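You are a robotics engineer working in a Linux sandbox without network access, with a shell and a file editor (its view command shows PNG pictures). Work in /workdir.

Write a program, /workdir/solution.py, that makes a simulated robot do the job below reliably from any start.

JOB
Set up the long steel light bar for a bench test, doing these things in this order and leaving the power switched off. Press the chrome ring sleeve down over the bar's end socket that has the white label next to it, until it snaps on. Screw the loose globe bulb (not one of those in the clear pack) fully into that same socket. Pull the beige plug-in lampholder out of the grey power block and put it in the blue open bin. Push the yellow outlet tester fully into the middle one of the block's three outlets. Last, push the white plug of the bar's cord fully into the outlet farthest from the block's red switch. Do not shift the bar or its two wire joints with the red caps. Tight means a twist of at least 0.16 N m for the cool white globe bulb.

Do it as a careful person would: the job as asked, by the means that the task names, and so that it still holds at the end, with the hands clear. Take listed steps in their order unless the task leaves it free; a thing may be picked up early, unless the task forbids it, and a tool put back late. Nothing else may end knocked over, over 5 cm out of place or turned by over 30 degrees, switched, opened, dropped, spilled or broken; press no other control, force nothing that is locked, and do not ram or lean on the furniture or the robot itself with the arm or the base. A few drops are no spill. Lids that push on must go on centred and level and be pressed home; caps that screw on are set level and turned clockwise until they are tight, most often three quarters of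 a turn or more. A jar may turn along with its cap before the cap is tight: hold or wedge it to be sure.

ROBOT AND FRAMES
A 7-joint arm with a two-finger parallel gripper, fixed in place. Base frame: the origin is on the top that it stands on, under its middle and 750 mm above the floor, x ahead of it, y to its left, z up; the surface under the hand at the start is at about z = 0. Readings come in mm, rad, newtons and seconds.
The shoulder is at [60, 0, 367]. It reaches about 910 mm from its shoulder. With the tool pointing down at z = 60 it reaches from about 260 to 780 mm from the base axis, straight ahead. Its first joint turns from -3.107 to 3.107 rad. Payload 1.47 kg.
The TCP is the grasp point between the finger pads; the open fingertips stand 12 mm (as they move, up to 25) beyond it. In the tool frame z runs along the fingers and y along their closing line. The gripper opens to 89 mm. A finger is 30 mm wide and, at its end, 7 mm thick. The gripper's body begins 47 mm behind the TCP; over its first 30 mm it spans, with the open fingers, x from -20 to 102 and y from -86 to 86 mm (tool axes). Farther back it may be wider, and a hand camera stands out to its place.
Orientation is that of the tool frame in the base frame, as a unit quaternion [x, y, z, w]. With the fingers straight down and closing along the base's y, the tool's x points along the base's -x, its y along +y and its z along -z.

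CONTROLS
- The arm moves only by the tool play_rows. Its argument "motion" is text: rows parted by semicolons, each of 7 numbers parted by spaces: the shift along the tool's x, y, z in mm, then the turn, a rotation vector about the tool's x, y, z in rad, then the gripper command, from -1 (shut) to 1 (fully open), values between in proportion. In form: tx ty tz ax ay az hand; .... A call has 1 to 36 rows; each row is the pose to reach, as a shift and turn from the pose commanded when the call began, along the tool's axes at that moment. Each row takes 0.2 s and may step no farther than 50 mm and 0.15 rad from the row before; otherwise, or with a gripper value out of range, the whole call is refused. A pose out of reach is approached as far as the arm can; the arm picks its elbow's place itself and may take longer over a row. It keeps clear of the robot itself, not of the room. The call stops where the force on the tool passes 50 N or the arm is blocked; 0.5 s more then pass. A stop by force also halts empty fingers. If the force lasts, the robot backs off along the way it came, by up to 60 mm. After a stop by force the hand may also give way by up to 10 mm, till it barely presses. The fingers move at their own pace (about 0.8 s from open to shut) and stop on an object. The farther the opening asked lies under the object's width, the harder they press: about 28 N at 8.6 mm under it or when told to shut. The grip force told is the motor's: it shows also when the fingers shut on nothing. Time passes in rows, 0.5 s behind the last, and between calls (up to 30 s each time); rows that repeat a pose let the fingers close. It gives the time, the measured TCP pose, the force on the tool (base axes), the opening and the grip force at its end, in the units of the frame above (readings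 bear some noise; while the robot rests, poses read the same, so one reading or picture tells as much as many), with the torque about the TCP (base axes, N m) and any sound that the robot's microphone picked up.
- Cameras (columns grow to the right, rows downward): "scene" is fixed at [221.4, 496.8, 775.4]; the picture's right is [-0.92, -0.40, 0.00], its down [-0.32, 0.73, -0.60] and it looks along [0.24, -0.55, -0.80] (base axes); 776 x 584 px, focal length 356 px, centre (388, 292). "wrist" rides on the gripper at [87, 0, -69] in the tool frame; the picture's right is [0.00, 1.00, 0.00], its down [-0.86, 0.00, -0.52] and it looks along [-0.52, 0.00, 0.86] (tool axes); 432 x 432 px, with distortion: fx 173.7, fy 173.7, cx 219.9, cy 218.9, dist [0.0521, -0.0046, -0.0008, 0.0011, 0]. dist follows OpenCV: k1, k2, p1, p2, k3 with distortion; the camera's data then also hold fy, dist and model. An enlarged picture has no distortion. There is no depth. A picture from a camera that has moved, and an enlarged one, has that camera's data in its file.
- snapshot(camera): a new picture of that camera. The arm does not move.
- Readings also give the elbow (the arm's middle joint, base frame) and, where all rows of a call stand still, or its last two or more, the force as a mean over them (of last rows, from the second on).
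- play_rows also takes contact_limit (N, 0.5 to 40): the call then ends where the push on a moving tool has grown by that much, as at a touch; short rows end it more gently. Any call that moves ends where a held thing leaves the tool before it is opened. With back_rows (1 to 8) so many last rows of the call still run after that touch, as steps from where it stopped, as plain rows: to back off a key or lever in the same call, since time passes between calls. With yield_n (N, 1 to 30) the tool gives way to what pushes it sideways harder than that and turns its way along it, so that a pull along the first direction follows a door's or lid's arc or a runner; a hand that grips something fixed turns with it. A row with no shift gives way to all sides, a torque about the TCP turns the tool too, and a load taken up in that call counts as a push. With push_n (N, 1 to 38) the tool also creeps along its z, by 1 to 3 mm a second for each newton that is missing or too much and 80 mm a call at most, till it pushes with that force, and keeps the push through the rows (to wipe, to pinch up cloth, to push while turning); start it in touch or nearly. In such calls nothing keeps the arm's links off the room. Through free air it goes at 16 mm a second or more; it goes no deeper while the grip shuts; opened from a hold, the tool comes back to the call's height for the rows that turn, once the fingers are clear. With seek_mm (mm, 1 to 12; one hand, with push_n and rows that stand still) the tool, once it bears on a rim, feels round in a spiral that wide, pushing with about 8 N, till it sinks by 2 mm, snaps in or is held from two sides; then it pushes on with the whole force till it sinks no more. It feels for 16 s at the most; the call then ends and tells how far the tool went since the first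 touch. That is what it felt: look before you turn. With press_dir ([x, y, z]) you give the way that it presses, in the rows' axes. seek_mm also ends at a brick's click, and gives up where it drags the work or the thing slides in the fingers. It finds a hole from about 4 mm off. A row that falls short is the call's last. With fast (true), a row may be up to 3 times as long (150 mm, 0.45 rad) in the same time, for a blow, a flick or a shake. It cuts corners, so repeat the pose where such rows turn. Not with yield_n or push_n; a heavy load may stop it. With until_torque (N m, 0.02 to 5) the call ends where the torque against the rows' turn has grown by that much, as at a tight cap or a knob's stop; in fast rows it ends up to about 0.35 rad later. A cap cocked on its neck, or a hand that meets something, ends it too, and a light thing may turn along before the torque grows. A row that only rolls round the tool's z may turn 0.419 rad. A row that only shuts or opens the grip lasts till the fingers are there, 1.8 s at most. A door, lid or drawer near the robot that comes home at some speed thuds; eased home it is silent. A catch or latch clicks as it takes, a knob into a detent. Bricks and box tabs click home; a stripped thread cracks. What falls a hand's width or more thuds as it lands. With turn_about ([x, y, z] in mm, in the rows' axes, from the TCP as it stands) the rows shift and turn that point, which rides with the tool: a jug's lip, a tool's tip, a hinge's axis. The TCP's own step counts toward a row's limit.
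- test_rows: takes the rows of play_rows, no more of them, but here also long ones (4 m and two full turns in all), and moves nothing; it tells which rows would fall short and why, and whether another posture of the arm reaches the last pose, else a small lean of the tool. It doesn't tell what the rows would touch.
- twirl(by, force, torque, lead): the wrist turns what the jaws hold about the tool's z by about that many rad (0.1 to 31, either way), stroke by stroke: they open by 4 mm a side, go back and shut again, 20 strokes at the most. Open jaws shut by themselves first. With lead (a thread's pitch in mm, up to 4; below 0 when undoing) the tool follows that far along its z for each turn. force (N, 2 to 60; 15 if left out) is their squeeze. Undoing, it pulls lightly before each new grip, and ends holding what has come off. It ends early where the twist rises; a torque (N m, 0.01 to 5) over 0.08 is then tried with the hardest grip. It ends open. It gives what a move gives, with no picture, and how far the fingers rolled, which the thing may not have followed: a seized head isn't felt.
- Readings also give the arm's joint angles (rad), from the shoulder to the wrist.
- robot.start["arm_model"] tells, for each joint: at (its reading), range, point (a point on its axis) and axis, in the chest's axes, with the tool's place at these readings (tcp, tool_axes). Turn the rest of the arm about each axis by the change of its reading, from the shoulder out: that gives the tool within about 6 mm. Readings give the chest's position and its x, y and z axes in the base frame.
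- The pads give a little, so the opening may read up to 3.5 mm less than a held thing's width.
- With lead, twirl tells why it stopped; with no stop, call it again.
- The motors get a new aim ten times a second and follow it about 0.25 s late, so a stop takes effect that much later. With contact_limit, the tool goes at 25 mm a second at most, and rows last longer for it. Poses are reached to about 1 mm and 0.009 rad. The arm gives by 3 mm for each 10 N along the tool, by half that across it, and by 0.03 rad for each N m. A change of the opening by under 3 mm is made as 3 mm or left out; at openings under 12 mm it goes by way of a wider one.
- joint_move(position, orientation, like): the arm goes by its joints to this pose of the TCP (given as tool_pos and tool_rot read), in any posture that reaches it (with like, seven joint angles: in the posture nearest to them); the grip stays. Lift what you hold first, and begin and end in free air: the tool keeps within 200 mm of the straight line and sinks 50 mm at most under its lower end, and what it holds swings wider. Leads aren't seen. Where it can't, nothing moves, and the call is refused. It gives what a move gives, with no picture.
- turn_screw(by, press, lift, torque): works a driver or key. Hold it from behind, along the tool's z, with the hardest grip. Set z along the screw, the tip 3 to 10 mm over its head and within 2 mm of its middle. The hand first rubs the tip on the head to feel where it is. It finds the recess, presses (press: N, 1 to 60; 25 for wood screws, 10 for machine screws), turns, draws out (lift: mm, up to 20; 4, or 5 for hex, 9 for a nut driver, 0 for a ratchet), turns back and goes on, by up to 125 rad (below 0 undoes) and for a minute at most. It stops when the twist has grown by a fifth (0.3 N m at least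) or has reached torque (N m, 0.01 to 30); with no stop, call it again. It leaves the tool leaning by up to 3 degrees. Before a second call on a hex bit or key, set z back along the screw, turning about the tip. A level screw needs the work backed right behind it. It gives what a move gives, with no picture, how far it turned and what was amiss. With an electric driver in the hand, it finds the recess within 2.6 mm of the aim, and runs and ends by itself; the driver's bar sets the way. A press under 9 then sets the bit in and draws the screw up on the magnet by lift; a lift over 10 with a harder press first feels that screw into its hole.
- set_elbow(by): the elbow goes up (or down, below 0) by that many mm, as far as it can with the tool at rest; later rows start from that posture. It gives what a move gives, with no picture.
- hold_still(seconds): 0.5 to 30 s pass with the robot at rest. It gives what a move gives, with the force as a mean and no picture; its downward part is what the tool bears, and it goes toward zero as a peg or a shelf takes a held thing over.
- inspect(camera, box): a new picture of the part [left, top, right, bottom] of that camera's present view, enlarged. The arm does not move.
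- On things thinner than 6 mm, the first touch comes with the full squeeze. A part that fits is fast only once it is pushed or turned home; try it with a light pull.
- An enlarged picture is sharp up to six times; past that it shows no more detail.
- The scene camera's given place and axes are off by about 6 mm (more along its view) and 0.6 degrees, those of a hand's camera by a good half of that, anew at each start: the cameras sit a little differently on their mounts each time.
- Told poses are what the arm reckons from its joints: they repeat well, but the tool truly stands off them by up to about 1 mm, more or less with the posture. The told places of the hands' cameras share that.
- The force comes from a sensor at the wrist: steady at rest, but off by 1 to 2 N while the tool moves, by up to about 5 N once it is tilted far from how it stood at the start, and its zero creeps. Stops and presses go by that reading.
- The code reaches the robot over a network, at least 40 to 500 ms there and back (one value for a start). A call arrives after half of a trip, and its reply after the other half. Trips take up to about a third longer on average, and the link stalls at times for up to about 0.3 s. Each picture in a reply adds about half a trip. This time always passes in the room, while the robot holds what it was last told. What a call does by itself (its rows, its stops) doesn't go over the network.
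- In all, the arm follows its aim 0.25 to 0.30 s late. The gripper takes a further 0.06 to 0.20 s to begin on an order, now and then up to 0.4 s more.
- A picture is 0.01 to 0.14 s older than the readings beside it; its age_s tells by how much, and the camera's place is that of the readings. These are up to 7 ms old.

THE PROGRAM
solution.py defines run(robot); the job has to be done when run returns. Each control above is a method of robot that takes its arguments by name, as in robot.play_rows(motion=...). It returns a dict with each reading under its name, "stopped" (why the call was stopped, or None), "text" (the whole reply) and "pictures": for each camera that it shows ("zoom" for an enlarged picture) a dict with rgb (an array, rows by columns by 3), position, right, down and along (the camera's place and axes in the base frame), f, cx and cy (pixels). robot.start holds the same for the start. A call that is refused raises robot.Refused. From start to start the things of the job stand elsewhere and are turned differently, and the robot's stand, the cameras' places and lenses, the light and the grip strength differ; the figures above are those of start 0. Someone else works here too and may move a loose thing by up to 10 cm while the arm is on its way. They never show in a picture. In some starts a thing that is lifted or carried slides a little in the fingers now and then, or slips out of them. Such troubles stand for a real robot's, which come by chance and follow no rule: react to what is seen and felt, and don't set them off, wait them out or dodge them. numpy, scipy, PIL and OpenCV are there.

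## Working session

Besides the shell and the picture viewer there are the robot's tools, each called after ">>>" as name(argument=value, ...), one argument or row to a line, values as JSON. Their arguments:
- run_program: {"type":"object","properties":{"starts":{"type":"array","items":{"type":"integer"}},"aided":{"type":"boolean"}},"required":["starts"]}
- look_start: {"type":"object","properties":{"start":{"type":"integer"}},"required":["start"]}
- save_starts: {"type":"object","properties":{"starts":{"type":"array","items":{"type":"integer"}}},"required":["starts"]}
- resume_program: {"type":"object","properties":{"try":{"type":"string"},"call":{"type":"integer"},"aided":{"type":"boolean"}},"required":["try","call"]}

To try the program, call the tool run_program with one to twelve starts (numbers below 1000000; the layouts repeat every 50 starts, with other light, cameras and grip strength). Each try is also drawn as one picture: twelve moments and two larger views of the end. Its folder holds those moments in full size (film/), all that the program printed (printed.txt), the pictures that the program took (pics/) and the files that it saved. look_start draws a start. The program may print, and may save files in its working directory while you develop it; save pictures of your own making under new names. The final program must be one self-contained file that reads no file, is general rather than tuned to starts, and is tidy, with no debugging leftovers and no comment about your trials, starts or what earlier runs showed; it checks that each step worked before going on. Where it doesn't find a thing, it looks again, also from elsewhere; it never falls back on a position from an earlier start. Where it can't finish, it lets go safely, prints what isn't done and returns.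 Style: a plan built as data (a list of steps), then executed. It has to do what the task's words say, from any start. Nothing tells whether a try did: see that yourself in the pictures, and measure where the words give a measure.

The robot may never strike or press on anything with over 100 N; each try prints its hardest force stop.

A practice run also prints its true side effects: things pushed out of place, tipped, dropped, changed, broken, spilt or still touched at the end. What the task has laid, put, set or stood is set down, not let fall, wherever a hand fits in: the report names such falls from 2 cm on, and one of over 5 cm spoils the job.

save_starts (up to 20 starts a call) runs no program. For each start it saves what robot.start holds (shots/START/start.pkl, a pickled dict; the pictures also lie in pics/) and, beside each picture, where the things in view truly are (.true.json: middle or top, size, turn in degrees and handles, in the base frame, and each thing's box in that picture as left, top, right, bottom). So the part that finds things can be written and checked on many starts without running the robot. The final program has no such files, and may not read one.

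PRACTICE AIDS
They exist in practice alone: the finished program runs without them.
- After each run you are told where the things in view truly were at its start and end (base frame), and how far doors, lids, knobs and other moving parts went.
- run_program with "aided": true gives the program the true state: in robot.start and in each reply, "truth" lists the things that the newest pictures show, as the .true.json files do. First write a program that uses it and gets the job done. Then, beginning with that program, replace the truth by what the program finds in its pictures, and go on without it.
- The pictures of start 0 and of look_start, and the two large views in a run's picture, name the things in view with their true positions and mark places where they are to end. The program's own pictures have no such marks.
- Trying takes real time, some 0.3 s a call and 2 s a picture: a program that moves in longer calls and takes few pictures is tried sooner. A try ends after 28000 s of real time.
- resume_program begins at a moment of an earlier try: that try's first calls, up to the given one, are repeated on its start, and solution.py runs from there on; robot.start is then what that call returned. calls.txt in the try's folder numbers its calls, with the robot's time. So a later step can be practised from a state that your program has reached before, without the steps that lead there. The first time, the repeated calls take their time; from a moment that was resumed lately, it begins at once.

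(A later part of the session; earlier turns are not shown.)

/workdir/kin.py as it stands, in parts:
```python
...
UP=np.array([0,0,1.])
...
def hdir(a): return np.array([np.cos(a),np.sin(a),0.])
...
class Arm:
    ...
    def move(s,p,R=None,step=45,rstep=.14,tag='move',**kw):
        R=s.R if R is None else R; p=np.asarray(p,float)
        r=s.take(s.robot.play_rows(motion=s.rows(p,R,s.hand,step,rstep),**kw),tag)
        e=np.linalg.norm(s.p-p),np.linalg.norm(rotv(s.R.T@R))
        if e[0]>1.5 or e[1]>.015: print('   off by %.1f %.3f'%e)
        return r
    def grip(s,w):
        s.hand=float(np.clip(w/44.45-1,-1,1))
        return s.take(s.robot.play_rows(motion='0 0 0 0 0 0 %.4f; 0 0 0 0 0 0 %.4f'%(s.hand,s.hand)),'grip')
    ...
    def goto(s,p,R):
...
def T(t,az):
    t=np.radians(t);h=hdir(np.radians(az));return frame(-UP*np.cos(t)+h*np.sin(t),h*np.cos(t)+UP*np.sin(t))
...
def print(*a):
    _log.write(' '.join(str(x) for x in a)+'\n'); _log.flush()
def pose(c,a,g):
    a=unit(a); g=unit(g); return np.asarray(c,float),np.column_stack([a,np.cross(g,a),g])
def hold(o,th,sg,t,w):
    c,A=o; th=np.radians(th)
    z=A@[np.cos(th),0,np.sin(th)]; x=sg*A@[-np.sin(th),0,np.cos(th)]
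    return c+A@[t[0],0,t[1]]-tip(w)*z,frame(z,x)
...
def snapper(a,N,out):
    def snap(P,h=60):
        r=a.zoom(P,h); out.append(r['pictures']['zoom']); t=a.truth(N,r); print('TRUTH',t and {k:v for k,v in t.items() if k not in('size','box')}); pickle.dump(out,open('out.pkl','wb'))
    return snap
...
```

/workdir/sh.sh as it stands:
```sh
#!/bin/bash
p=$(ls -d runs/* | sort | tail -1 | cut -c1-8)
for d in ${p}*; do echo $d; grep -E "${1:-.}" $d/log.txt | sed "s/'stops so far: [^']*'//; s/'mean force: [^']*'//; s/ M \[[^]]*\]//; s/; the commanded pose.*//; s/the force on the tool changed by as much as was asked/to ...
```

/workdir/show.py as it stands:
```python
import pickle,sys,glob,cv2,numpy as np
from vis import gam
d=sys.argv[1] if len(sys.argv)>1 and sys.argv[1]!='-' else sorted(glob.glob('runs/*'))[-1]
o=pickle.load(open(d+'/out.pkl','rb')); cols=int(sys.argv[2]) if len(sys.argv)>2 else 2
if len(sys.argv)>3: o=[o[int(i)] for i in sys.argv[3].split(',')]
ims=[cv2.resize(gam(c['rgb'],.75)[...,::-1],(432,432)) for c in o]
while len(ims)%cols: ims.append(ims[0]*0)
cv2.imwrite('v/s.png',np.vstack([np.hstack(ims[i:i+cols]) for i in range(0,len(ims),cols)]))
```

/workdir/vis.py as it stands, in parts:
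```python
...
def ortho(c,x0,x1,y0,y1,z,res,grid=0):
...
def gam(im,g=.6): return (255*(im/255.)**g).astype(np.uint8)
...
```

```bash
cd /workdir; wc -l kin.py solution.py; tail -n +$(( $(wc -l < kin.py) + 1 )) solution.py; ls runs; ls shots/0 shots/0/pics; cat shots/0/pics/000_scene.true.json | head -c 5000
```

```text
  145 kin.py
  155 solution.py
  300 total
def run(robot):
    a=Arm(robot); N='extension cord plug'; out=[]; snap=snapper(a,N,out)
    a.goto([350,0,300],T(0,30)); a.goto([200,300,300],T(0,60))
    o=pose([71,320,7.5],hdir(np.radians(-1)),UP)
    G=(-90,1,(0,-5),23)
    p,R=hold(o,*G)
    a.goto(p+[0,0,80],R); a.grip(29)
    a.move(p,step=10,contact_limit=8); a.grip(0); a.move(p+[0,0,20],step=10)
    for q in ([150,280,70],[200,230,125],[260,100,130],[270,-50,120],[250,-195,95],[250,-195,80]):
        a.move(q,R,step=15); caps(robot,out)
002_start1
004_start0
005_start14
006_start0
007_start0
008_start0
009_start0
010_start0
010_start1
010_start8
011_start0
012_start100
012_start3
012_start5
012_start50
012_start51
013_start0
014_start0
015_start0
016_start0
016_start10
016_start11
016_start13
016_start50
016_start6
016_start7
016_start8
017_start50
018_start50
019_start50
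020_start50
021_start50
022_start50
023_start50
024_start50
025_start50
026_start50
027_start1
028_start1
shots/0:
pics
start.pkl

shots/0/pics:
000_scene.json
000_scene.png
000_scene.true.json
000_wrist.json
000_wrist.png
000_wrist.true.json
{"time_s": 0.0, "things": [{"name": "fourth lampholder", "centre": [279.0, 203.0, 17.0], "moves": "turns", "axis": [0.0, 0.0, 1.0], "pivot": [279.0, 203.0, 0.0], "now": 0.0, "shut_open": [-2.0, 2.0], "box": [412, 378, 428, 399]}, {"name": "plug-in lampholder", "centre": [240.0, -295.0, 53.0], "size": [35.0, 35.0, 57.0], "yaw": -90.0, "tilt": 0, "foot_top_z": [24.0, 81.0], "box": [488, 226, 504, 245]}, {"name": "parts bin", "top": [442.0, -271.0, 4.0], "size": [91.0, 151.0], "yaw": -6.0}, {"name": "outlet tester", "centre": [328.0, -91.0, 14.0], "size": [32.0, 27.0, 72.0], "yaw": -107.0, "tilt": 90, "foot_top_z": [0.0, 27.0], "box": [428, 276, 453, 297]}, {"name": "middle bench outlet", "centre": [240.0, -245.0, 31.0], "size": [36.0, 36.0, 18.0], "yaw": -90.0, "tilt": 0, "foot_top_z": [22.0, 40.0], "box": [482, 247, 497, 258]}, {"name": "extension cord plug", "centre": [71.0, 320.0, 8.0], "size": [23.0, 15.0, 50.0], "yaw": -91.0, "tilt": 92, "foot_top_z": [0.0, 16.0], "box": [484, 477, 512, 497]}, {"name": "left bench outlet", "centre": [240.0, -195.0, 31.0], "size": [36.0, 36.0, 18.0], "yaw": -90.0, "tilt": 0, "foot_top_z": [22.0, 40.0], "box": [477, 259, 493, 271]}, {"name": "test button", "centre": [250.0, -334.0, 42.0], "handles": [[250.0, -334.0, 45.0]], "moves": "slides", "axis": [0.0, 0.0, -1.0], "now": -0.0, "shut_open": [0.0, 3.0]}, {"name": "battery cap", "centre": [325.0, -177.0, 10.0], "size": [18.0, 18.0, 6.0], "yaw": 99.0, "tilt": 90, "foot_top_z": [0.0, 19.0], "box": [449, 263, 456, 270]}, {"name": "voltage pen", "centre":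 [335.0, -250.0, 9.0], "size": [19.0, 18.0, 141.0], "yaw": 99.0, "tilt": 90, "foot_top_z": [0.0, 19.0], "box": [450, 233, 461, 265]}, {"name": "reset button", "centre": [230.0, -334.0, 42.0], "handles": [[230.0, -334.0, 45.0]], "moves": "slides", "axis": [0.0, 0.0, -1.0], "now": -0.0, "shut_open": [0.0, 3.0]}, {"name": "parts bin", "centre": [442.0, -271.0, 38.0], "size": [105.0, 165.0, 75.0], "yaw": -6.0, "tilt": 0, "foot_top_z": [0.0, 75.0], "handles": [[434.0, -350.0, 37.0]], "box": [398, 197, 454, 258]}, {"name": "power block switch", "centre": [240.0, -392.0, 44.0], "handles": [[240.0, -402.0, 50.0], [240.0, -380.0, 46.0]], "moves": "turns", "axis": [1.0, 0.0, 0.0], "pivot": [240.0, -392.0, 42.0], "now": -12.0, "shut_open": [-12.0, 12.0], "box": [498, 214, 506, 224]}, {"name": "dimmer knob", "centre": [240.0, -463.0, 47.0], "handles": [[240.0, -463.0, 49.0]], "moves": "turns", "axis": [0.0, 0.0, -1.0], "pivot": [240.0, -463.0, 40.0], "now": 135.0, "shut_open": [-135.0, 135.0], "box": [502, 200, 513, 209]}, {"name": "cool white globe bulb", "centre": [440.0, 50.0, 50.0], "size": [77.0, 77.0, 100.0], "yaw": -90.0, "tilt": 0, "foot_top_z": [0.0, 100.0], "box": [367, 287, 398, 319]}, {"name": "cross screwdriver", "centre": [345.0, -475.0, 15.0], "size": [204.0, 34.0, 31.0], "yaw": -84.0, "tilt": 0, "foot_top_z": [0.0, 31.0], "handles": [[339.0, -419.0, 15.0]], "box": [464, 186, 480, 224]}]}
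```

View /workdir/start0/pics/000_scene.png

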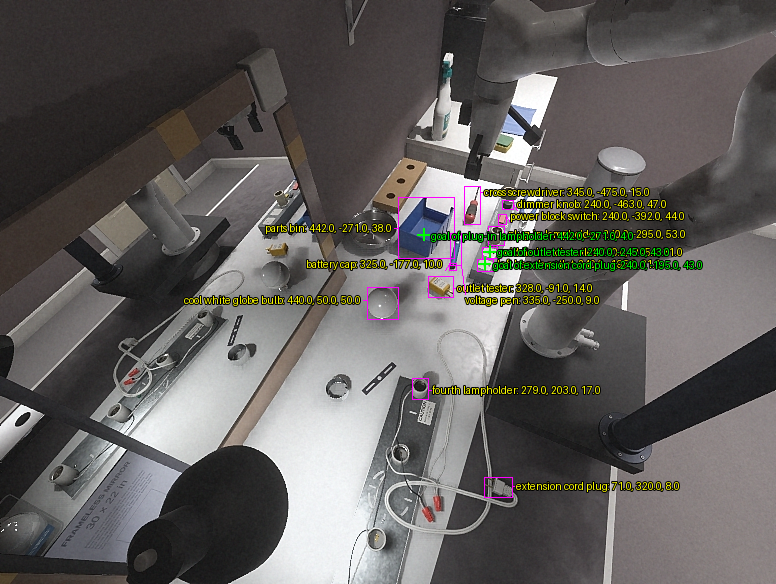

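```bash
cd /workdir; ls -lt v | head -8; python show.py runs/028_start1 3; cat runs/028_start1/log.txt | grep CAPS; python - <<'E'
import pickle
for d in ('027_start1','026_start50'):
    o=pickle.load(open(f'runs/{d}/out.pkl','rb')); print(d,len(o),[(c['position'].round() if hasattr(c['position'],'round') else c['position'],round(c['f'])) for c in o])
E
```

```text
total 7464
-rw-r--r-- 1 agent agent  870332 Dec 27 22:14 s.png
-rw-r--r-- 1 agent agent 2241092 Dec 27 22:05 tester_ins.pkl
-rw-r--r-- 1 agent agent 1817630 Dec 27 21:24 a.png
-rw-r--r-- 1 agent agent 2706213 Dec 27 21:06 b.png
CAPS [('split co', [12.0, 2.0, 0.0], -97.0), ('white wi', [21.0, 2.0, 1.0], -145.0), ('wire nut', [188.0, 395.0, 7.0], -145.0)]
CAPS [('split co', [4.0, 2.0, 0.0], -90.0), ('white wi', [1.0, 2.0, 0.0], -151.0), ('wire nut', [169.0, 396.0, 7.0], -151.0)]
CAPS [('split co', [-1.0, -11.0, 0.0], -94.0)]
CAPS [('split co', [3.0, -46.0, 0.0], -103.0)]
CAPS []
CAPS []
027_start1 4 [(array([213., 406., 269.]), 348), (array([213., 406., 269.]), 942), (array([129., 440., 107.]), 648), (array([305., 330., 116.]), 630)]
026_start50 9 [(array([222., 497., 775.]), 582), (array([158., 318., 177.]), 837), (array([157., 319., 196.]), 837), (array([222., 497., 775.]), 582), (array([222., 497., 775.]), 582), (array([222., 497., 775.]), 582), (array([222., 497., 775.]), 582), (array([399., -46., 160.]), 754), (array([222., 497., 775.]), 582)]
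```

View /workdir/v/s.png

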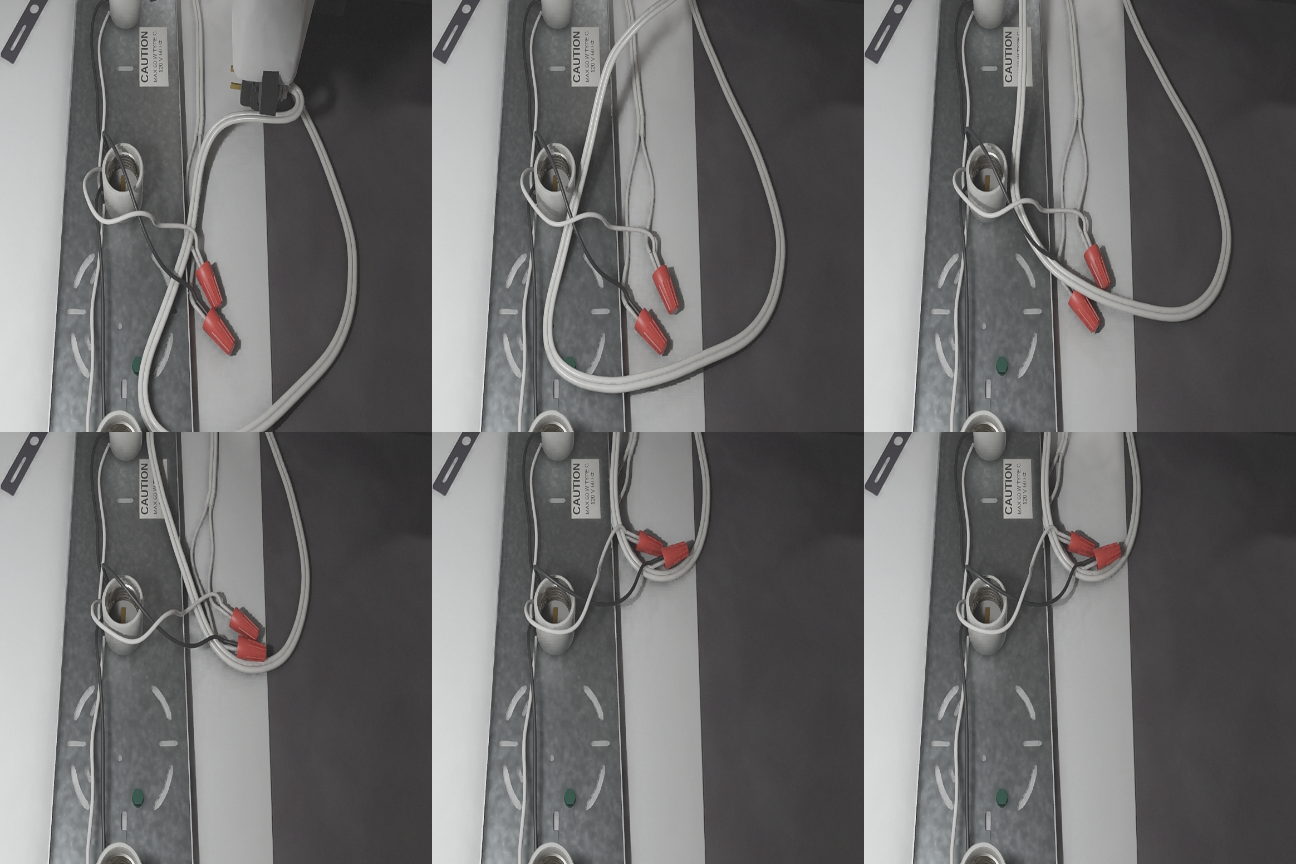

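```bash
cd /workdir; cat >> kin.py <<'E'
def wide(robot,out,o=np.zeros(3)):
    r=robot.inspect(camera='scene',box=[300,284,600,584]); out.append(r['pictures']['zoom']); pickle.dump(out,open('out.pkl','wb'))
    ref={'white wire splice':[173,385,7],'black wire splice':[187.5,412,7],'vanity light bar':[257,419,10],'split cord end':[188,288,2],'extension cord plug':[0,0,0]}
    print('CAPS',[(t['name'][:8],(np.array(t['centre'])-o-ref.get(t['name'],0)).round().tolist(),t.get('yaw')) for t in r['truth'] if t['name'] in ref or t['name']=='wire nut'])
E
cat kin.py > solution.py; cat >> solution.py <<'E'
def run(robot):
    a=Arm(robot); N='extension cord plug'; out=[]; snap=snapper(a,N,out)
    a.goto([350,0,300],T(0,30)); a.goto([200,300,300],T(0,60))
    a.goto([84,368,100],T(0,80)); a.grip(26)
    a.move([84,368,20],step=10,contact_limit=3); a.move(a.p+[0,0,1]); a.grip(0); a.move(a.p+[0,0,8],step=10)
    wide(robot,out)
    for q,az in (([95,450,40],70),([120,560,45],45),([160,650,45],15),([180,690,30],0)):
        a.move(q,T(0,az),step=15)
    a.grip(30); a.move(a.p+[0,0,80]); a.move([350,300,300],T(0,30)); wide(robot,out)
    out.append(robot.snapshot(camera='scene')['pictures']['scene']); pickle.dump(out,open('out.pkl','wb'))
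E
```

```text
(no output)
```

>>> run_program(
  starts=[1],
  aided=true,
)

```text
start 1: the program ran to its end; ended at 31 s after 18 calls; force stops 0; side effects: none; picture: runs/029_start1/film.png
truly, at the start (base frame, mm): fourth lampholder middle [279.0, 203.0, 17.0], turned to 0.0 degrees (shut -2.0, open 2.0); plug-in lampholder middle [240.0, -295.0, 53.0], turned -90.0 degrees; parts bin top [466.0, -394.0, 4.0], turned 175.0 degrees; outlet tester middle [328.0, -91.0, 14.0], turned -107.0 degrees; middle bench outlet middle [240.0, -245.0, 31.0], turned -90.0 degrees; extension cord plug middle [71.0, 320.0, 8.0], turned -91.0 degrees; left bench outlet middle [240.0, -195.0, 31.0], turned -90.0 degrees; cool white globe bulb middle [440.0, 50.0, 50.0], turned -90.0 degrees; packed mirror middle [623.0, 357.0, 280.0], turned -90.0 degrees; parts dish middle [590.0, -205.0, 21.0], turned -90.0 degrees; mounting crossbar middle [375.0, 209.0, 1.0], turned -111.0 degrees
truly, at the end (base frame, mm): fourth lampholder middle [279.0, 203.0, 17.0], turned to 0.0 degrees (shut -2.0, open 2.0); plug-in lampholder middle [240.0, -295.0, 53.0], turned -90.0 degrees; outlet tester middle [328.0, -91.0, 14.0], turned -107.0 degrees; middle bench outlet middle [240.0, -245.0, 31.0], turned -90.0 degrees; extension cord plug middle [64.0, 319.0, 8.0], turned -87.0 degrees; left bench outlet middle [240.0, -195.0, 31.0], turned -90.0 degrees; packed mirror middle [623.0, 357.0, 280.0], turned -90.0 degrees; desk lamp shade middle [382.0, 556.0, 403.0], turned to -0.0 degrees (shut 0.0, open 30.0); black lead middle [250.0, 362.0, 33.0]; third lampholder middle [264.0, 347.0, 17.0], turned to 0.0 degrees (shut -2.0, open 2.0); white lead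 middle [239.0, 365.0, 29.0]; chrome socket sleeve middle [448.0, 277.0, 11.0], turned -90.0 degrees; mounting crossbar middle [375.0, 209.0, 1.0], turned -111.0 degrees; desk lamp button middle [377.0, 579.0, 463.0], slid to -0.0 (shut 0.0, open 4.0); vanity light bar middle [257.0, 419.0, 10.0], turned -84.0 degrees; live cord tail middle [193.0, 350.0, 2.0]
truly, parts that move: fourth lampholder turns from -2 (shut) to 2 (open) degrees: 0 at the start, 0 to 0 on the way, 0 at the end; voltage pen button slides from 0 (shut) to 2 (open) mm: -0 at the start, -0 to -0 on the way, -0 at the end; third lampholder turns from -2 (shut) to 2 (open) degrees: 0 at the start, 0 to 0 on the way, 0 at the end; second lampholder turns from -2 (shut) to 2 (open) degrees: 0 at the start, 0 to 0 on the way, 0 at the end; desk lamp shade turns from 0 (shut) to 30 (open) degrees: -0 at the start, -0 to -0 on the way, -0 at the end; desk lamp button slides from 0 (shut) to 4 (open) mm: -0 at the start, -0 to -0 on the way, -0 at the end
```

```bash
cd /workdir; ./sh.sh; python show.py - 3
```

```text
runs/029_start1
goto t 3.3 [349.4  -0.3 299.6] F [0.0, -0.6, -0.1] w 88.9 0.0 
   wanted [350.   0. 300.] [-0.   -0.61  0.    2.67 -0.    1.09 -0.52] rot err 0.0040
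goto t 5.6 [199.2 300.5 300.2] F [0.1, -0.2, 0.1] w 88.9 0.1 
   wanted [200. 300. 300.] [ 1.13 -0.45 -0.    2.55 -0.    1.04  0.09] rot err 0.0040
goto t 7.4 [ 84.2 367.5  99.7] F [0.0, -0.4, 0.1] w 88.9 0.0 
   wanted [ 84. 368. 100.] [ 1.51  0.19 -0.    2.62 -0.    0.33  0.11] rot err 0.0032
grip t 9.1 [ 83.8 367.5  99.7] F [-0.1, -0.3, 0.0] w 25.5 0.0 []
move t 13.1 [ 84.  368.6  30.4] F [-0.1, -0.5, 1.5] w 25.5 0.0 ["stopped in row 8: touch
   off by 10.4 0.003
move t 14.0 [ 84.3 368.4  31.6] F [0.1, 0.0, 0.7] w 25.5 0.3 
grip t 15.6 [ 84.4 368.2  31.3] F [0.6, -0.3, 0.3] w 0.0 23.2 []
move t 16.5 [ 84.3 368.5  39.4] F [0.0, -0.6, 0.0] w 0.0 22.3 
CAPS [('extensio', [64.0, 319.0, 8.0], -87.0), ('wire nut', [160.0, 393.0, 7.0], -151.0), ('white wi', [-8.0, -1.0, 0.0], -151.0), ('wire nut', [176.0, 419.0, 8.0], -128.0), ('black wi', [-4.0, 0.0, 0.0], -128.0), ('split co', [-3
move t 18.7 [ 94.7 449.8  39.5] F [-0.2, -0.4, 0.0] w 0.0 22.7 
move t 21.1 [119.9 559.8  44.4] F [0.3, -0.8, -0.1] w 0.0 22.4 
move t 23.3 [160.4 650.2  45.6] F [0.1, -0.4, 0.0] w 0.0 22.5 
move t 24.8 [180.2 690.4  30.3] F [-0.7, -1.1, 0.3] w 0.0 22.8 
grip t 26.4 [179.9 690.6  30. ] F [-0.4, -0.5, 0.3] w 30.0 0.1 []
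move t 27.7 [179.2 689.9 109.9] F [0.0, -0.6, 0.2] w 30.0 0.1 
move t 30.7 [351.2 299.9 300.5] F [0.1, -0.1, 0.1] w 30.0 0.1 
CAPS [('extensio', [64.0, 319.0, 8.0], -87.0), ('vanity l', [0.0, 0.0, 0.0], -84.0)]
```

View /workdir/v/s.png

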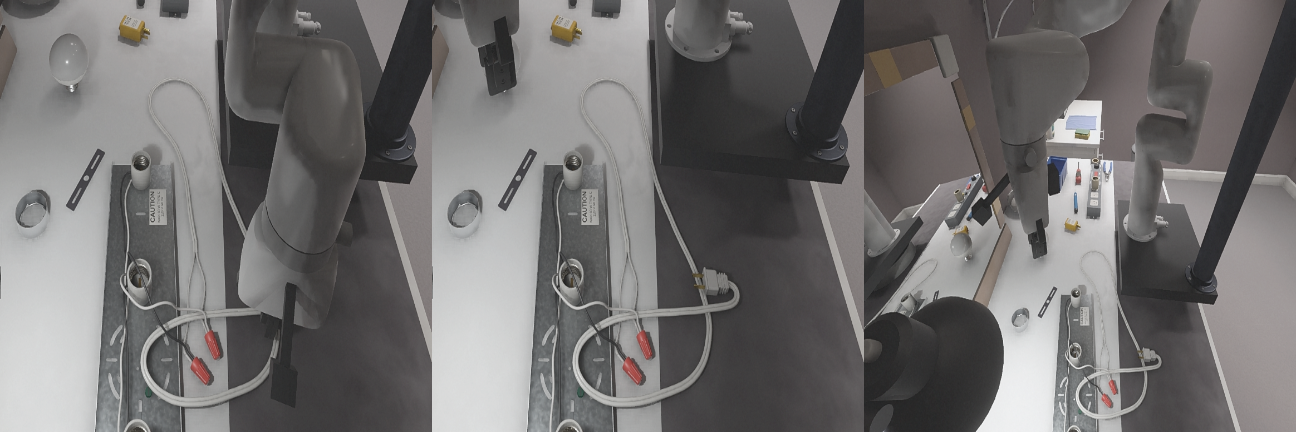

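```bash
cd /workdir; cat > om.py <<'E'
import pickle,sys,glob,cv2,numpy as np
from vis import *
d=sys.argv[1] if sys.argv[1]!='-' else sorted(glob.glob('runs/*'))[-1]
o=pickle.load(open(d+'/out.pkl','rb'))
b=[float(v) for v in sys.argv[3].split(',')] if len(sys.argv)>3 else [0,480,-50,720,1.3]
cols=int(sys.argv[4]) if len(sys.argv)>4 else 2
ims=[]
for i in sys.argv[2].split(','):
    c=dict(o[int(i)]); c['rgb']=gam(c['rgb'],.75); ims.append(ortho(c,*b[:4],3,b[4],50))
while len(ims)%cols: ims.append(ims[0]*0)
cv2.imwrite('v/s.png',np.vstack([np.hstack(ims[i:i+cols]) for i in range(0,len(ims),cols)]))
E
python om.py - 1 0,330,0,480,0.6 1
```

```text
(no output)
```

View /workdir/v/s.png

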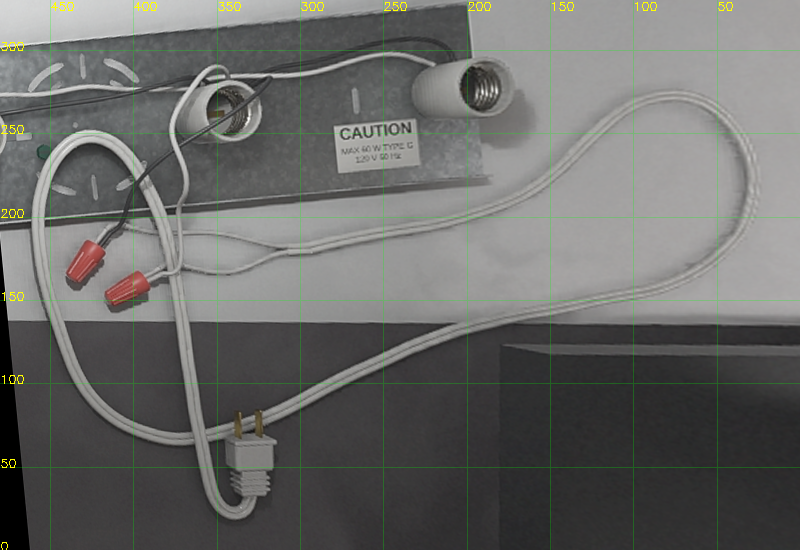

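```bash
cd /workdir; cat kin.py > solution.py; cat >> solution.py <<'E'
def run(robot):
    a=Arm(robot); N='extension cord plug'; out=[]; snap=snapper(a,N,out)
    a.goto([350,0,300],T(0,30)); a.goto([200,300,300],T(0,60))
    a.goto([95,392,100],T(0,62)); a.grip(36); snap([95,392,0],70)
    a.move([95,392,20],step=10,contact_limit=3); a.move(a.p+[0,0,1]); a.grip(0); a.move(a.p+[0,0,8],step=10)
    snap([95,392,0],70)
    for q,az in (([100,470,40],62),([120,560,45],45),([160,650,45],15),([180,690,30],0)):
        a.move(q,T(0,az),step=15)
    a.grip(30); a.move(a.p+[0,0,80]); a.move([350,300,300],T(0,30)); wide(robot,out)
    out.append(robot.snapshot(camera='scene')['pictures']['scene']); pickle.dump(out,open('out.pkl','wb'))
E
```

```text
(no output)
```

>>> run_program(
  starts=[1],
  aided=true,
)

```text
start 1: the program ran to its end; ended at 32 s after 19 calls; force stops 0; side effects: none; picture: runs/030_start1/film.png
truly, at the start (base frame, mm): fourth lampholder middle [279.0, 203.0, 17.0], turned to 0.0 degrees (shut -2.0, open 2.0); plug-in lampholder middle [240.0, -295.0, 53.0], turned -90.0 degrees; parts bin top [466.0, -394.0, 4.0], turned 175.0 degrees; outlet tester middle [328.0, -91.0, 14.0], turned -107.0 degrees; middle bench outlet middle [240.0, -245.0, 31.0], turned -90.0 degrees; extension cord plug middle [71.0, 320.0, 8.0], turned -91.0 degrees; left bench outlet middle [240.0, -195.0, 31.0], turned -90.0 degrees; cool white globe bulb middle [440.0, 50.0, 50.0], turned -90.0 degrees; packed mirror middle [623.0, 357.0, 280.0], turned -90.0 degrees; parts dish middle [590.0, -205.0, 21.0], turned -90.0 degrees; mounting crossbar middle [375.0, 209.0, 1.0], turned -111.0 degrees
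truly, at the end (base frame, mm): fourth lampholder middle [279.0, 203.0, 17.0], turned to 0.0 degrees (shut -2.0, open 2.0); plug-in lampholder middle [240.0, -295.0, 53.0], turned -90.0 degrees; outlet tester middle [328.0, -91.0, 14.0], turned -107.0 degrees; middle bench outlet middle [240.0, -245.0, 31.0], turned -90.0 degrees; extension cord plug middle [78.0, 402.0, 8.0], turned -111.0 degrees; left bench outlet middle [240.0, -195.0, 31.0], turned -90.0 degrees; desk lamp shade middle [382.0, 556.0, 403.0], turned to -0.0 degrees (shut 0.0, open 30.0); packed mirror middle [623.0, 357.0, 280.0], turned -90.0 degrees; black lead middle [255.0, 374.0, 36.0]; white lead middle [252.0, 387.0, 31.0]; third lampholder middle [264.0, 347.0, 17.0], turned to 0.0 degrees (shut -2.0, open 2.0); chrome socket sleeve middle [448.0, 277.0, 11.0], turned -90.0 degrees; mounting crossbar middle [375.0, 209.0, 1.0], turned -111.0 degrees; desk lamp button middle [377.0, 579.0, 463.0], slid to -0.0 (shut 0.0, open 4.0); vanity light bar middle [257.0, 419.0, 10.0], turned -84.0 degrees; black wire splice middle [213.0, 454.0, 35.0], turned -164.0 degrees
truly, parts that move: fourth lampholder turns from -2 (shut) to 2 (open) degrees: 0 at the start, 0 to 0 on the way, 0 at the end; voltage pen button slides from 0 (shut) to 2 (open) mm: -0 at the start, -0 to -0 on the way, -0 at the end; third lampholder turns from -2 (shut) to 2 (open) degrees: 0 at the start, 0 to 0 on the way, 0 at the end; second lampholder turns from -2 (shut) to 2 (open) degrees: 0 at the start, 0 to 0 on the way, -0 at the end; desk lamp shade turns from 0 (shut) to 30 (open) degrees: -0 at the start, -0 to -0 on the way, -0 at the end; desk lamp button slides from 0 (shut) to 4 (open) mm: -0 at the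 start, -0 to -0 on the way, -0 at the end
```

```bash
cd /workdir; ./sh.sh "move|grip|CAPS"; python show.py - 3 0,1,2
```

```text
runs/030_start1
grip t 9.1 [ 94.6 392.3  99.9] F [-0.2, -0.3, -0.1] w 35.7 0.1 []
move t 13.5 [ 95.1 392.2  24.7] F [0.0, -1.2, 1.9] w 35.7 0.0 ["stopped in row 8: touch
move t 14.5 [ 95.  392.1  25.6] F [-0.1, -0.6, 0.1] w 35.7 0.2 
grip t 16.2 [ 95.1 392.1  25.6] F [0.0, -0.9, 0.1] w 4.9 28.1 []
move t 17.1 [ 95.1 391.7  33.4] F [0.2, -0.4, 0.0] w 4.9 27.7 
move t 19.5 [ 99.7 469.9  39.9] F [-0.1, -0.6, -0.1] w 4.9 28.2 
move t 21.6 [120.5 559.9  45.5] F [0.0, -0.8, -0.3] w 4.9 27.7 
move t 23.8 [159.9 650.6  45.3] F [0.2, -0.8, 0.2] w 4.9 28.0 
move t 25.3 [180.8 689.4  29.2] F [-0.6, -0.5, 0.0] w 4.9 28.1 
grip t 26.9 [180.7 689.4  29.4] F [-0.2, -0.6, 0.1] w 29.6 0.0 []
move t 28.2 [180.6 689.6 110.2] F [-0.3, 0.4, 0.9] w 29.6 0.2 
move t 31.2 [349.9 300.1 300. ] F [0.3, -0.6, 0.0] w 29.6 0.0 
CAPS [('extensio', [78.0, 402.0, 8.0], -111.0), ('vanity l', [0.0, 0.0, 0.0], -84.0)]
```

View /workdir/v/s.png

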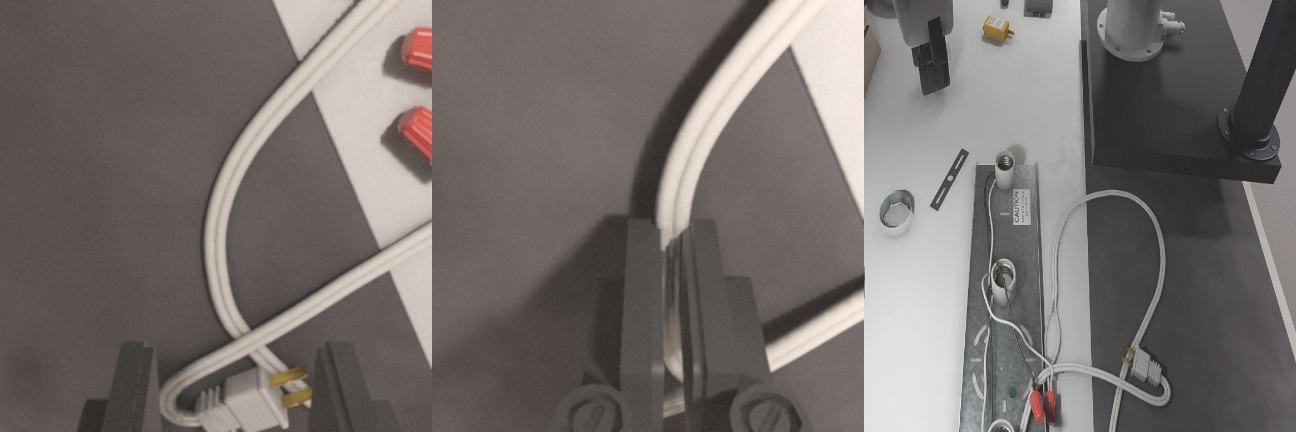

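```bash
cd /workdir; ls runs | tail -3; python om.py - 2 -20,400,100,720,0.8 1
```

```text
028_start1
029_start1
030_start1
```

View /workdir/runs/030_start1/film.png

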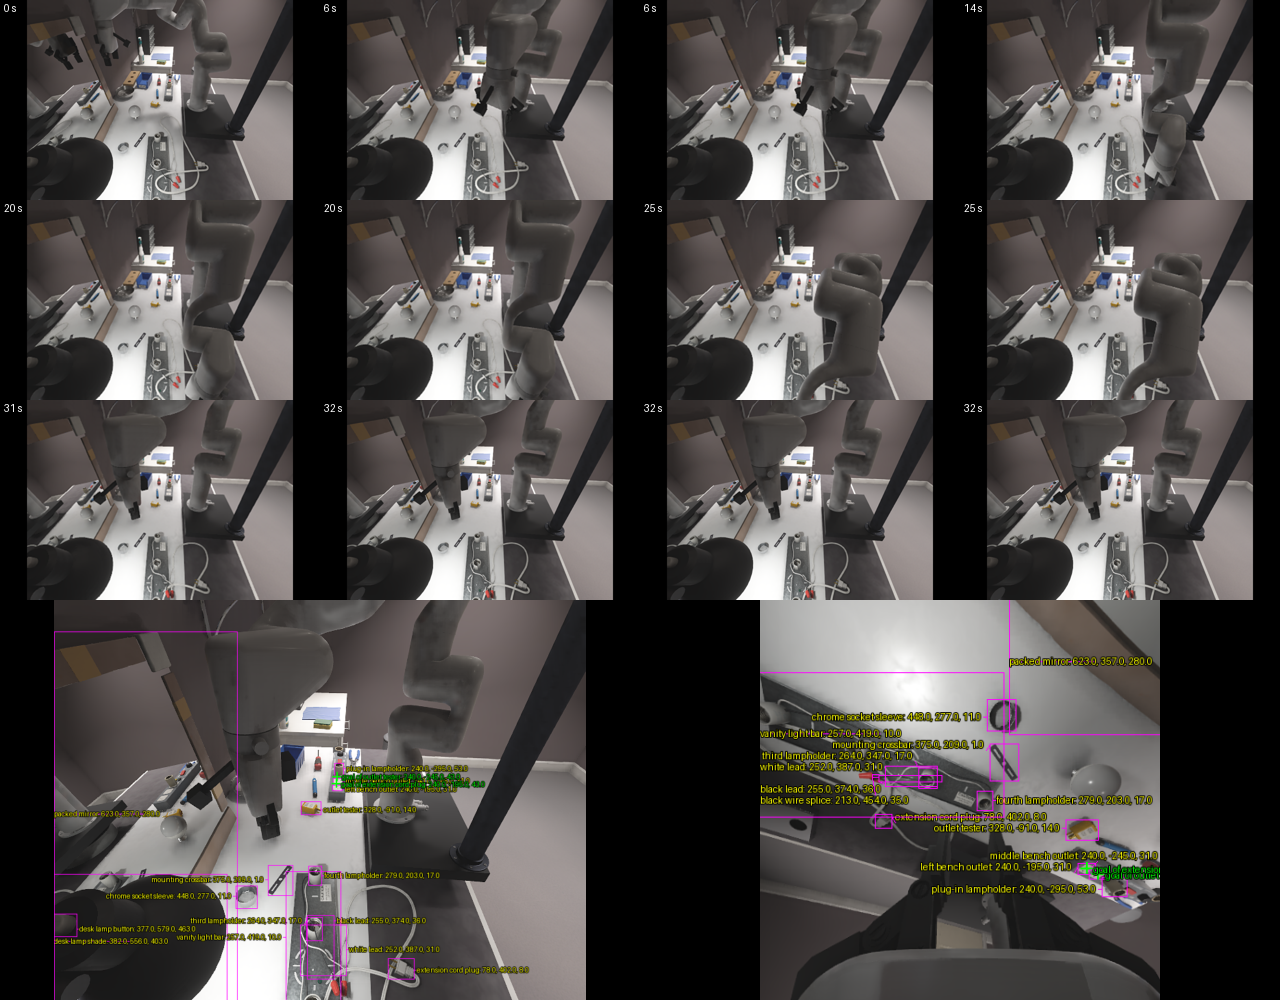

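```bash
cd /workdir; cat kin.py > solution.py; cat >> solution.py <<'E'
def run(robot):
    a=Arm(robot); N='extension cord plug'; out=[]; snap=snapper(a,N,out)
    a.goto([350,0,300],T(0,30)); a.goto([200,300,300],T(0,60))
    o=pose([71,320,7.5],hdir(np.radians(-1)),UP)
    G=(-90,1,(0,-5),23)
    p,R=hold(o,*G)
    a.goto(p+[0,0,80],R); a.grip(29)
    a.move(p,step=10,contact_limit=8); a.grip(0); z=a.p[2]; a.move(p+[0,0,25],step=10)
    for q,az in (([130,290,70],-10),([200,275,100],-25),([320,265,100],-40),([400,200,70],-70),([420,150,z+8],-90)):
        a.move(q,T(0,az),step=15); wide(robot,out)
    a.move([420,150,z-5],step=2,contact_limit=2); a.grip(45); a.move(a.p+[0,0,100]); a.move([380,100,300],T(0,0)); wide(robot,out)
    a.move([150,330,250],T(0,70)); out.append(robot.snapshot(camera='wrist')['pictures']['wrist']); pickle.dump(out,open('out.pkl','wb'))
E
```

```text
(no output)
```

>>> run_program(
  starts=[1],
  aided=true,
)

```text
start 1: the program ran to its end; ended at 41 s after 24 calls; force stops 0; side effects: none; picture: runs/031_start1/film.png
truly, at the start (base frame, mm): fourth lampholder middle [279.0, 203.0, 17.0], turned to 0.0 degrees (shut -2.0, open 2.0); plug-in lampholder middle [240.0, -295.0, 53.0], turned -90.0 degrees; parts bin top [466.0, -394.0, 4.0], turned 175.0 degrees; outlet tester middle [328.0, -91.0, 14.0], turned -107.0 degrees; middle bench outlet middle [240.0, -245.0, 31.0], turned -90.0 degrees; extension cord plug middle [71.0, 320.0, 8.0], turned -91.0 degrees; left bench outlet middle [240.0, -195.0, 31.0], turned -90.0 degrees; cool white globe bulb middle [440.0, 50.0, 50.0], turned -90.0 degrees; packed mirror middle [623.0, 357.0, 280.0], turned -90.0 degrees; parts dish middle [590.0,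 -205.0, 21.0], turned -90.0 degrees; mounting crossbar middle [375.0, 209.0, 1.0], turned -111.0 degrees
truly, at the end (base frame, mm): fourth lampholder middle [279.0, 203.0, 17.0], turned to 0.0 degrees (shut -2.0, open 2.0); plug-in lampholder middle [240.0, -295.0, 53.0], turned -90.0 degrees; parts bin top [466.0, -394.0, 4.0], turned 175.0 degrees; outlet tester middle [328.0, -91.0, 14.0], turned -107.0 degrees; middle bench outlet middle [240.0, -245.0, 31.0], turned -90.0 degrees; extension cord plug middle [417.0, 156.0, 10.0], turned -162.0 degrees; left bench outlet middle [240.0, -195.0, 31.0], turned -90.0 degrees; black lead middle [251.0, 355.0, 36.0]; white lead middle [244.0, 359.0, 32.0]; white wire splice middle [174.0, 366.0, 7.0], turned -144.0 degrees; wire nut middle [168.0, 375.0, 7.0], turned -144.0 degrees; neutral cord tail middle [184.0, 317.0, 4.0]; live cord tail middle [197.0, 331.0, 4.0]; black wire splice middle [183.0, 391.0, 7.0], turned -121.0 degrees; wire nut middle [174.0, 397.0, 7.0], turned -121.0 degrees; split cord end middle [186.0, 269.0, 2.0], turned -97.0 degrees
truly, parts that move: fourth lampholder turns from -2 (shut) to 2 (open) degrees: 0 at the start, 0 to 0 on the way, 0 at the end; voltage pen button slides from 0 (shut) to 2 (open) mm: -0 at the start, -0 to -0 on the way, -0 at the end; third lampholder turns from -2 (shut) to 2 (open) degrees: 0 at the start, 0 to 0 on the way, 0 at the end
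```

```bash
cd /workdir; ./sh.sh "move|grip|CAPS"; python show.py - 3 0,1,2,4,5,6; tail -3 runs/031_start1/calls.txt | cut -c1-100
```

```text
runs/031_start1
grip t 10.0 [ 71.2 319.5 107.4] F [0.0, -0.3, 0.3] w 28.9 0.0 []
move t 14.2 [ 70.7 320.1  30. ] F [-0.4, -0.7, 2.1] w 28.5 0.0 ["stopped in row 8: touch
grip t 15.7 [ 70.7 320.3  30.3] F [0.0, 0.5, 1.1] w 22.8 27.4 []
move t 17.0 [ 70.8 319.3  51.6] F [0.1, -0.3, -0.3] w 22.8 28.0 
move t 18.8 [129.7 290.7  70.2] F [-0.4, -0.2, -0.4] w 22.8 28.0 
CAPS [('extensio', [130.0, 290.0, 48.0], -100.0), ('split co', [5.0, 1.0, 0.0], -90.0), ('white wi', [1.0, 2.0, 0.0], -151.0), ('wire nut', [169.0, 396.0, 7.0], -151.0), ('black wi', [2.0, 1.0, 0.0], -126.0)]
move t 21.0 [200.6 274.5 100. ] F [-0.2, -0.5, -0.3] w 23.2 28.0 
CAPS [('extensio', [200.0, 274.0, 77.0], -115.0), ('split co', [5.0, 1.0, 0.0], -90.0), ('white wi', [1.0, 2.0, 0.0], -151.0), ('wire nut', [169.0, 396.0, 7.0], -151.0)]
move t 23.7 [319.9 265.6  99.8] F [-0.1, -0.3, -0.7] w 23.2 27.9 
CAPS [('extensio', [319.0, 266.0, 77.0], -129.0), ('split co', [5.0, 1.0, 0.0], -90.0)]
move t 26.3 [400.1 200.   69.2] F [-0.5, -0.2, -0.3] w 23.2 27.4 
CAPS [('extensio', [400.0, 200.0, 47.0], -159.0), ('split co', [5.0, 1.0, 0.0], -91.0)]
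move t 28.3 [420.  150.   38.7] F [-0.9, 0.3, 0.6] w 23.2 27.9 
CAPS [('extensio', [420.0, 150.0, 16.0], -180.0), ('split co', [-2.0, -19.0, 0.0], -97.0)]
move t 30.6 [419.1 149.9  31.8] F [-0.9, -0.5, 2.1] w 23.2 27.6 ["stopped in row 6: touch
grip t 32.1 [419.9 150.   32. ] F [-0.7, -0.3, 1.9] w 44.8 0.0 []
move t 33.6 [420.  148.7 131.5] F [0.0, -0.4, -0.2] w 44.8 0.1 
move t 36.7 [380.6 100.8 300.1] F [-0.1, -0.7, 0.0] w 44.8 0.0 
CAPS [('extensio', [417.0, 156.0, 10.0], -162.0), ('split co', [-2.0, -19.0, 0.0], -97.0)]
move t 40.4 [151.4 329.8 249.9] F [-0.2, -0.5, 0.1] w 44.8 0.1 
22 36.9 s inspect
23 40.4 s play_rows
24 40.6 s snapshot
```

View /workdir/v/s.png

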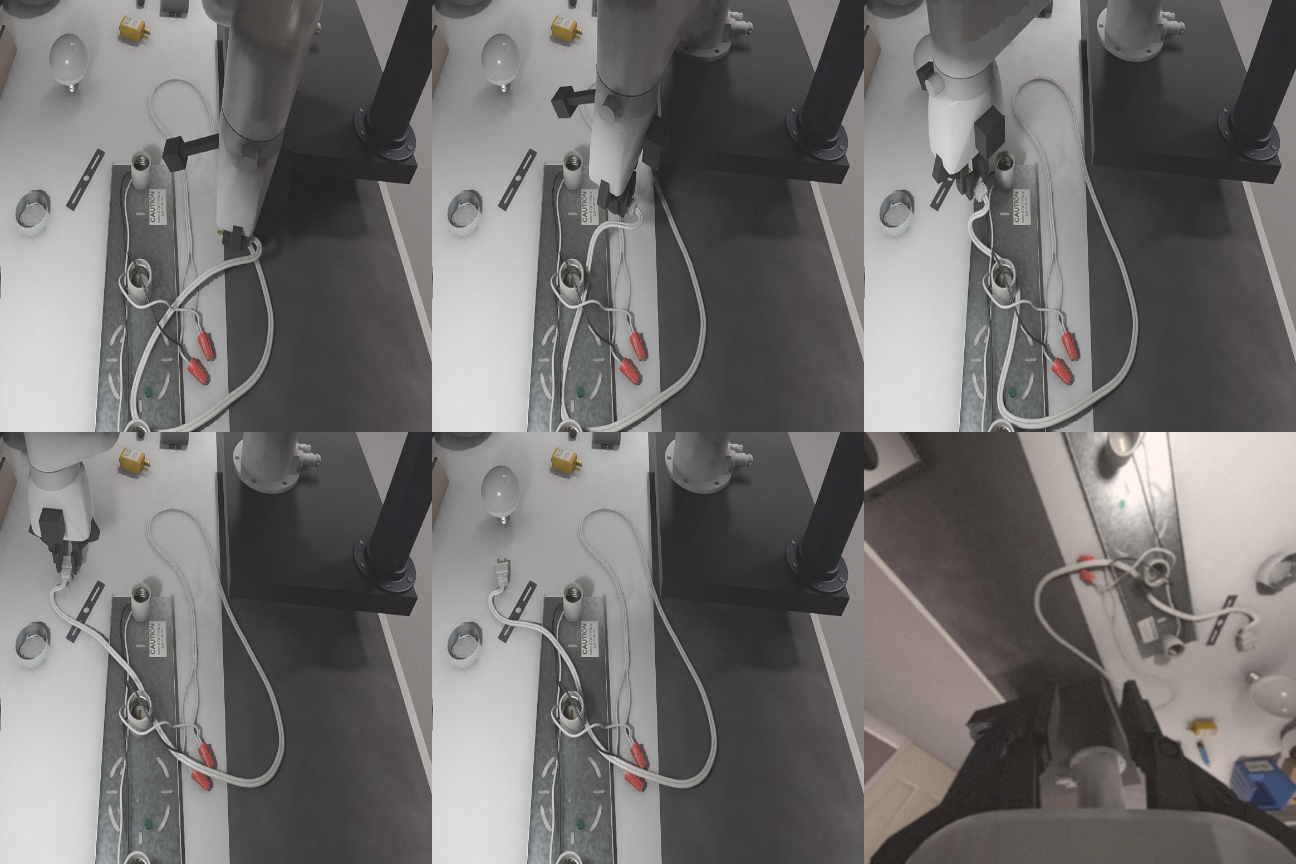

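```bash
cd /workdir; cat kin.py > solution.py; cat >> solution.py <<'E'
def run(robot):
    a=Arm(robot); N='extension cord plug'; out=[]; snap=snapper(a,N,out)
    a.goto([350,0,300],T(0,30)); a.goto([200,300,300],T(0,120))
    o=pose([71,320,7.5],hdir(np.radians(-1)),UP)
    G=(-90,-1,(0,-5),23)
    p,R=hold(o,*G)
    a.goto(p+[0,0,80],R); a.grip(29)
    a.move(p,step=10,contact_limit=8); a.grip(0); z=a.p[2]; a.move(p+[0,0,20],step=10)
    for q,az in (([130,290,56],160),([190,270,58],130),([280,268,58],110),([365,262,56],110)):
        a.move(q,T(0,az),step=15); wide(robot,out)
    a.move([365,262,z-5],step=4,contact_limit=2); a.grip(45); a.move(a.p+[0,0,100]); a.move([380,100,300],T(0,60)); wide(robot,out)
    a.move([150,280,250],T(0,70)); out.append(robot.snapshot(camera='wrist')['pictures']['wrist']); pickle.dump(out,open('out.pkl','wb'))
E
```

```text
(no output)
```

>>> run_program(
  starts=[1],
  aided=true,
)

```text
start 1: the program ran to its end; ended at 35 s after 22 calls; force stops 0; side effects: none; picture: runs/032_start1/film.png
truly, at the start (base frame, mm): fourth lampholder middle [279.0, 203.0, 17.0], turned to 0.0 degrees (shut -2.0, open 2.0); plug-in lampholder middle [240.0, -295.0, 53.0], turned -90.0 degrees; parts bin top [466.0, -394.0, 4.0], turned 175.0 degrees; outlet tester middle [328.0, -91.0, 14.0], turned -107.0 degrees; middle bench outlet middle [240.0, -245.0, 31.0], turned -90.0 degrees; extension cord plug middle [71.0, 320.0, 8.0], turned -91.0 degrees; left bench outlet middle [240.0, -195.0, 31.0], turned -90.0 degrees; cool white globe bulb middle [440.0, 50.0, 50.0], turned -90.0 degrees; packed mirror middle [623.0, 357.0, 280.0], turned -90.0 degrees; parts dish middle [590.0, -205.0, 21.0], turned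 -90.0 degrees; mounting crossbar middle [375.0, 209.0, 1.0], turned -111.0 degrees
truly, at the end (base frame, mm): fourth lampholder middle [279.0, 203.0, 17.0], turned to 0.0 degrees (shut -2.0, open 2.0); plug-in lampholder middle [240.0, -295.0, 53.0], turned -90.0 degrees; parts bin top [466.0, -394.0, 4.0], turned 175.0 degrees; outlet tester middle [328.0, -91.0, 14.0], turned -107.0 degrees; middle bench outlet middle [240.0, -245.0, 31.0], turned -90.0 degrees; extension cord plug middle [363.0, 265.0, 11.0], turned -151.0 degrees; left bench outlet middle [240.0, -195.0, 31.0], turned -90.0 degrees; split cord end middle [192.0, 289.0, 2.0], turned -90.0 degrees; black lead middle [252.0, 363.0, 34.0]; extension cord middle [202.0, 237.0, 6.0]; white lead middle [244.0, 366.0, 30.0]; neutral cord tail middle [184.0, 336.0, 3.0]; live cord tail middle [200.0, 352.0, 3.0]; white wire splice middle [173.0, 386.0, 7.0], turned -150.0 degrees; third lampholder middle [264.0, 347.0, 17.0], turned to 0.0 degrees (shut -2.0, open 2.0); wire nut middle [168.0, 395.0, 7.0], turned -150.0 degrees
truly, parts that move: fourth lampholder turns from -2 (shut) to 2 (open) degrees: 0 at the start, 0 to 0 on the way, 0 at the end; voltage pen button slides from 0 (shut) to 2 (open) mm: -0 at the start, -0 to -0 on the way, -0 at the end; third lampholder turns from -2 (shut) to 2 (open) degrees: 0 at the start, 0 to 0 on the way, 0 at the end
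```

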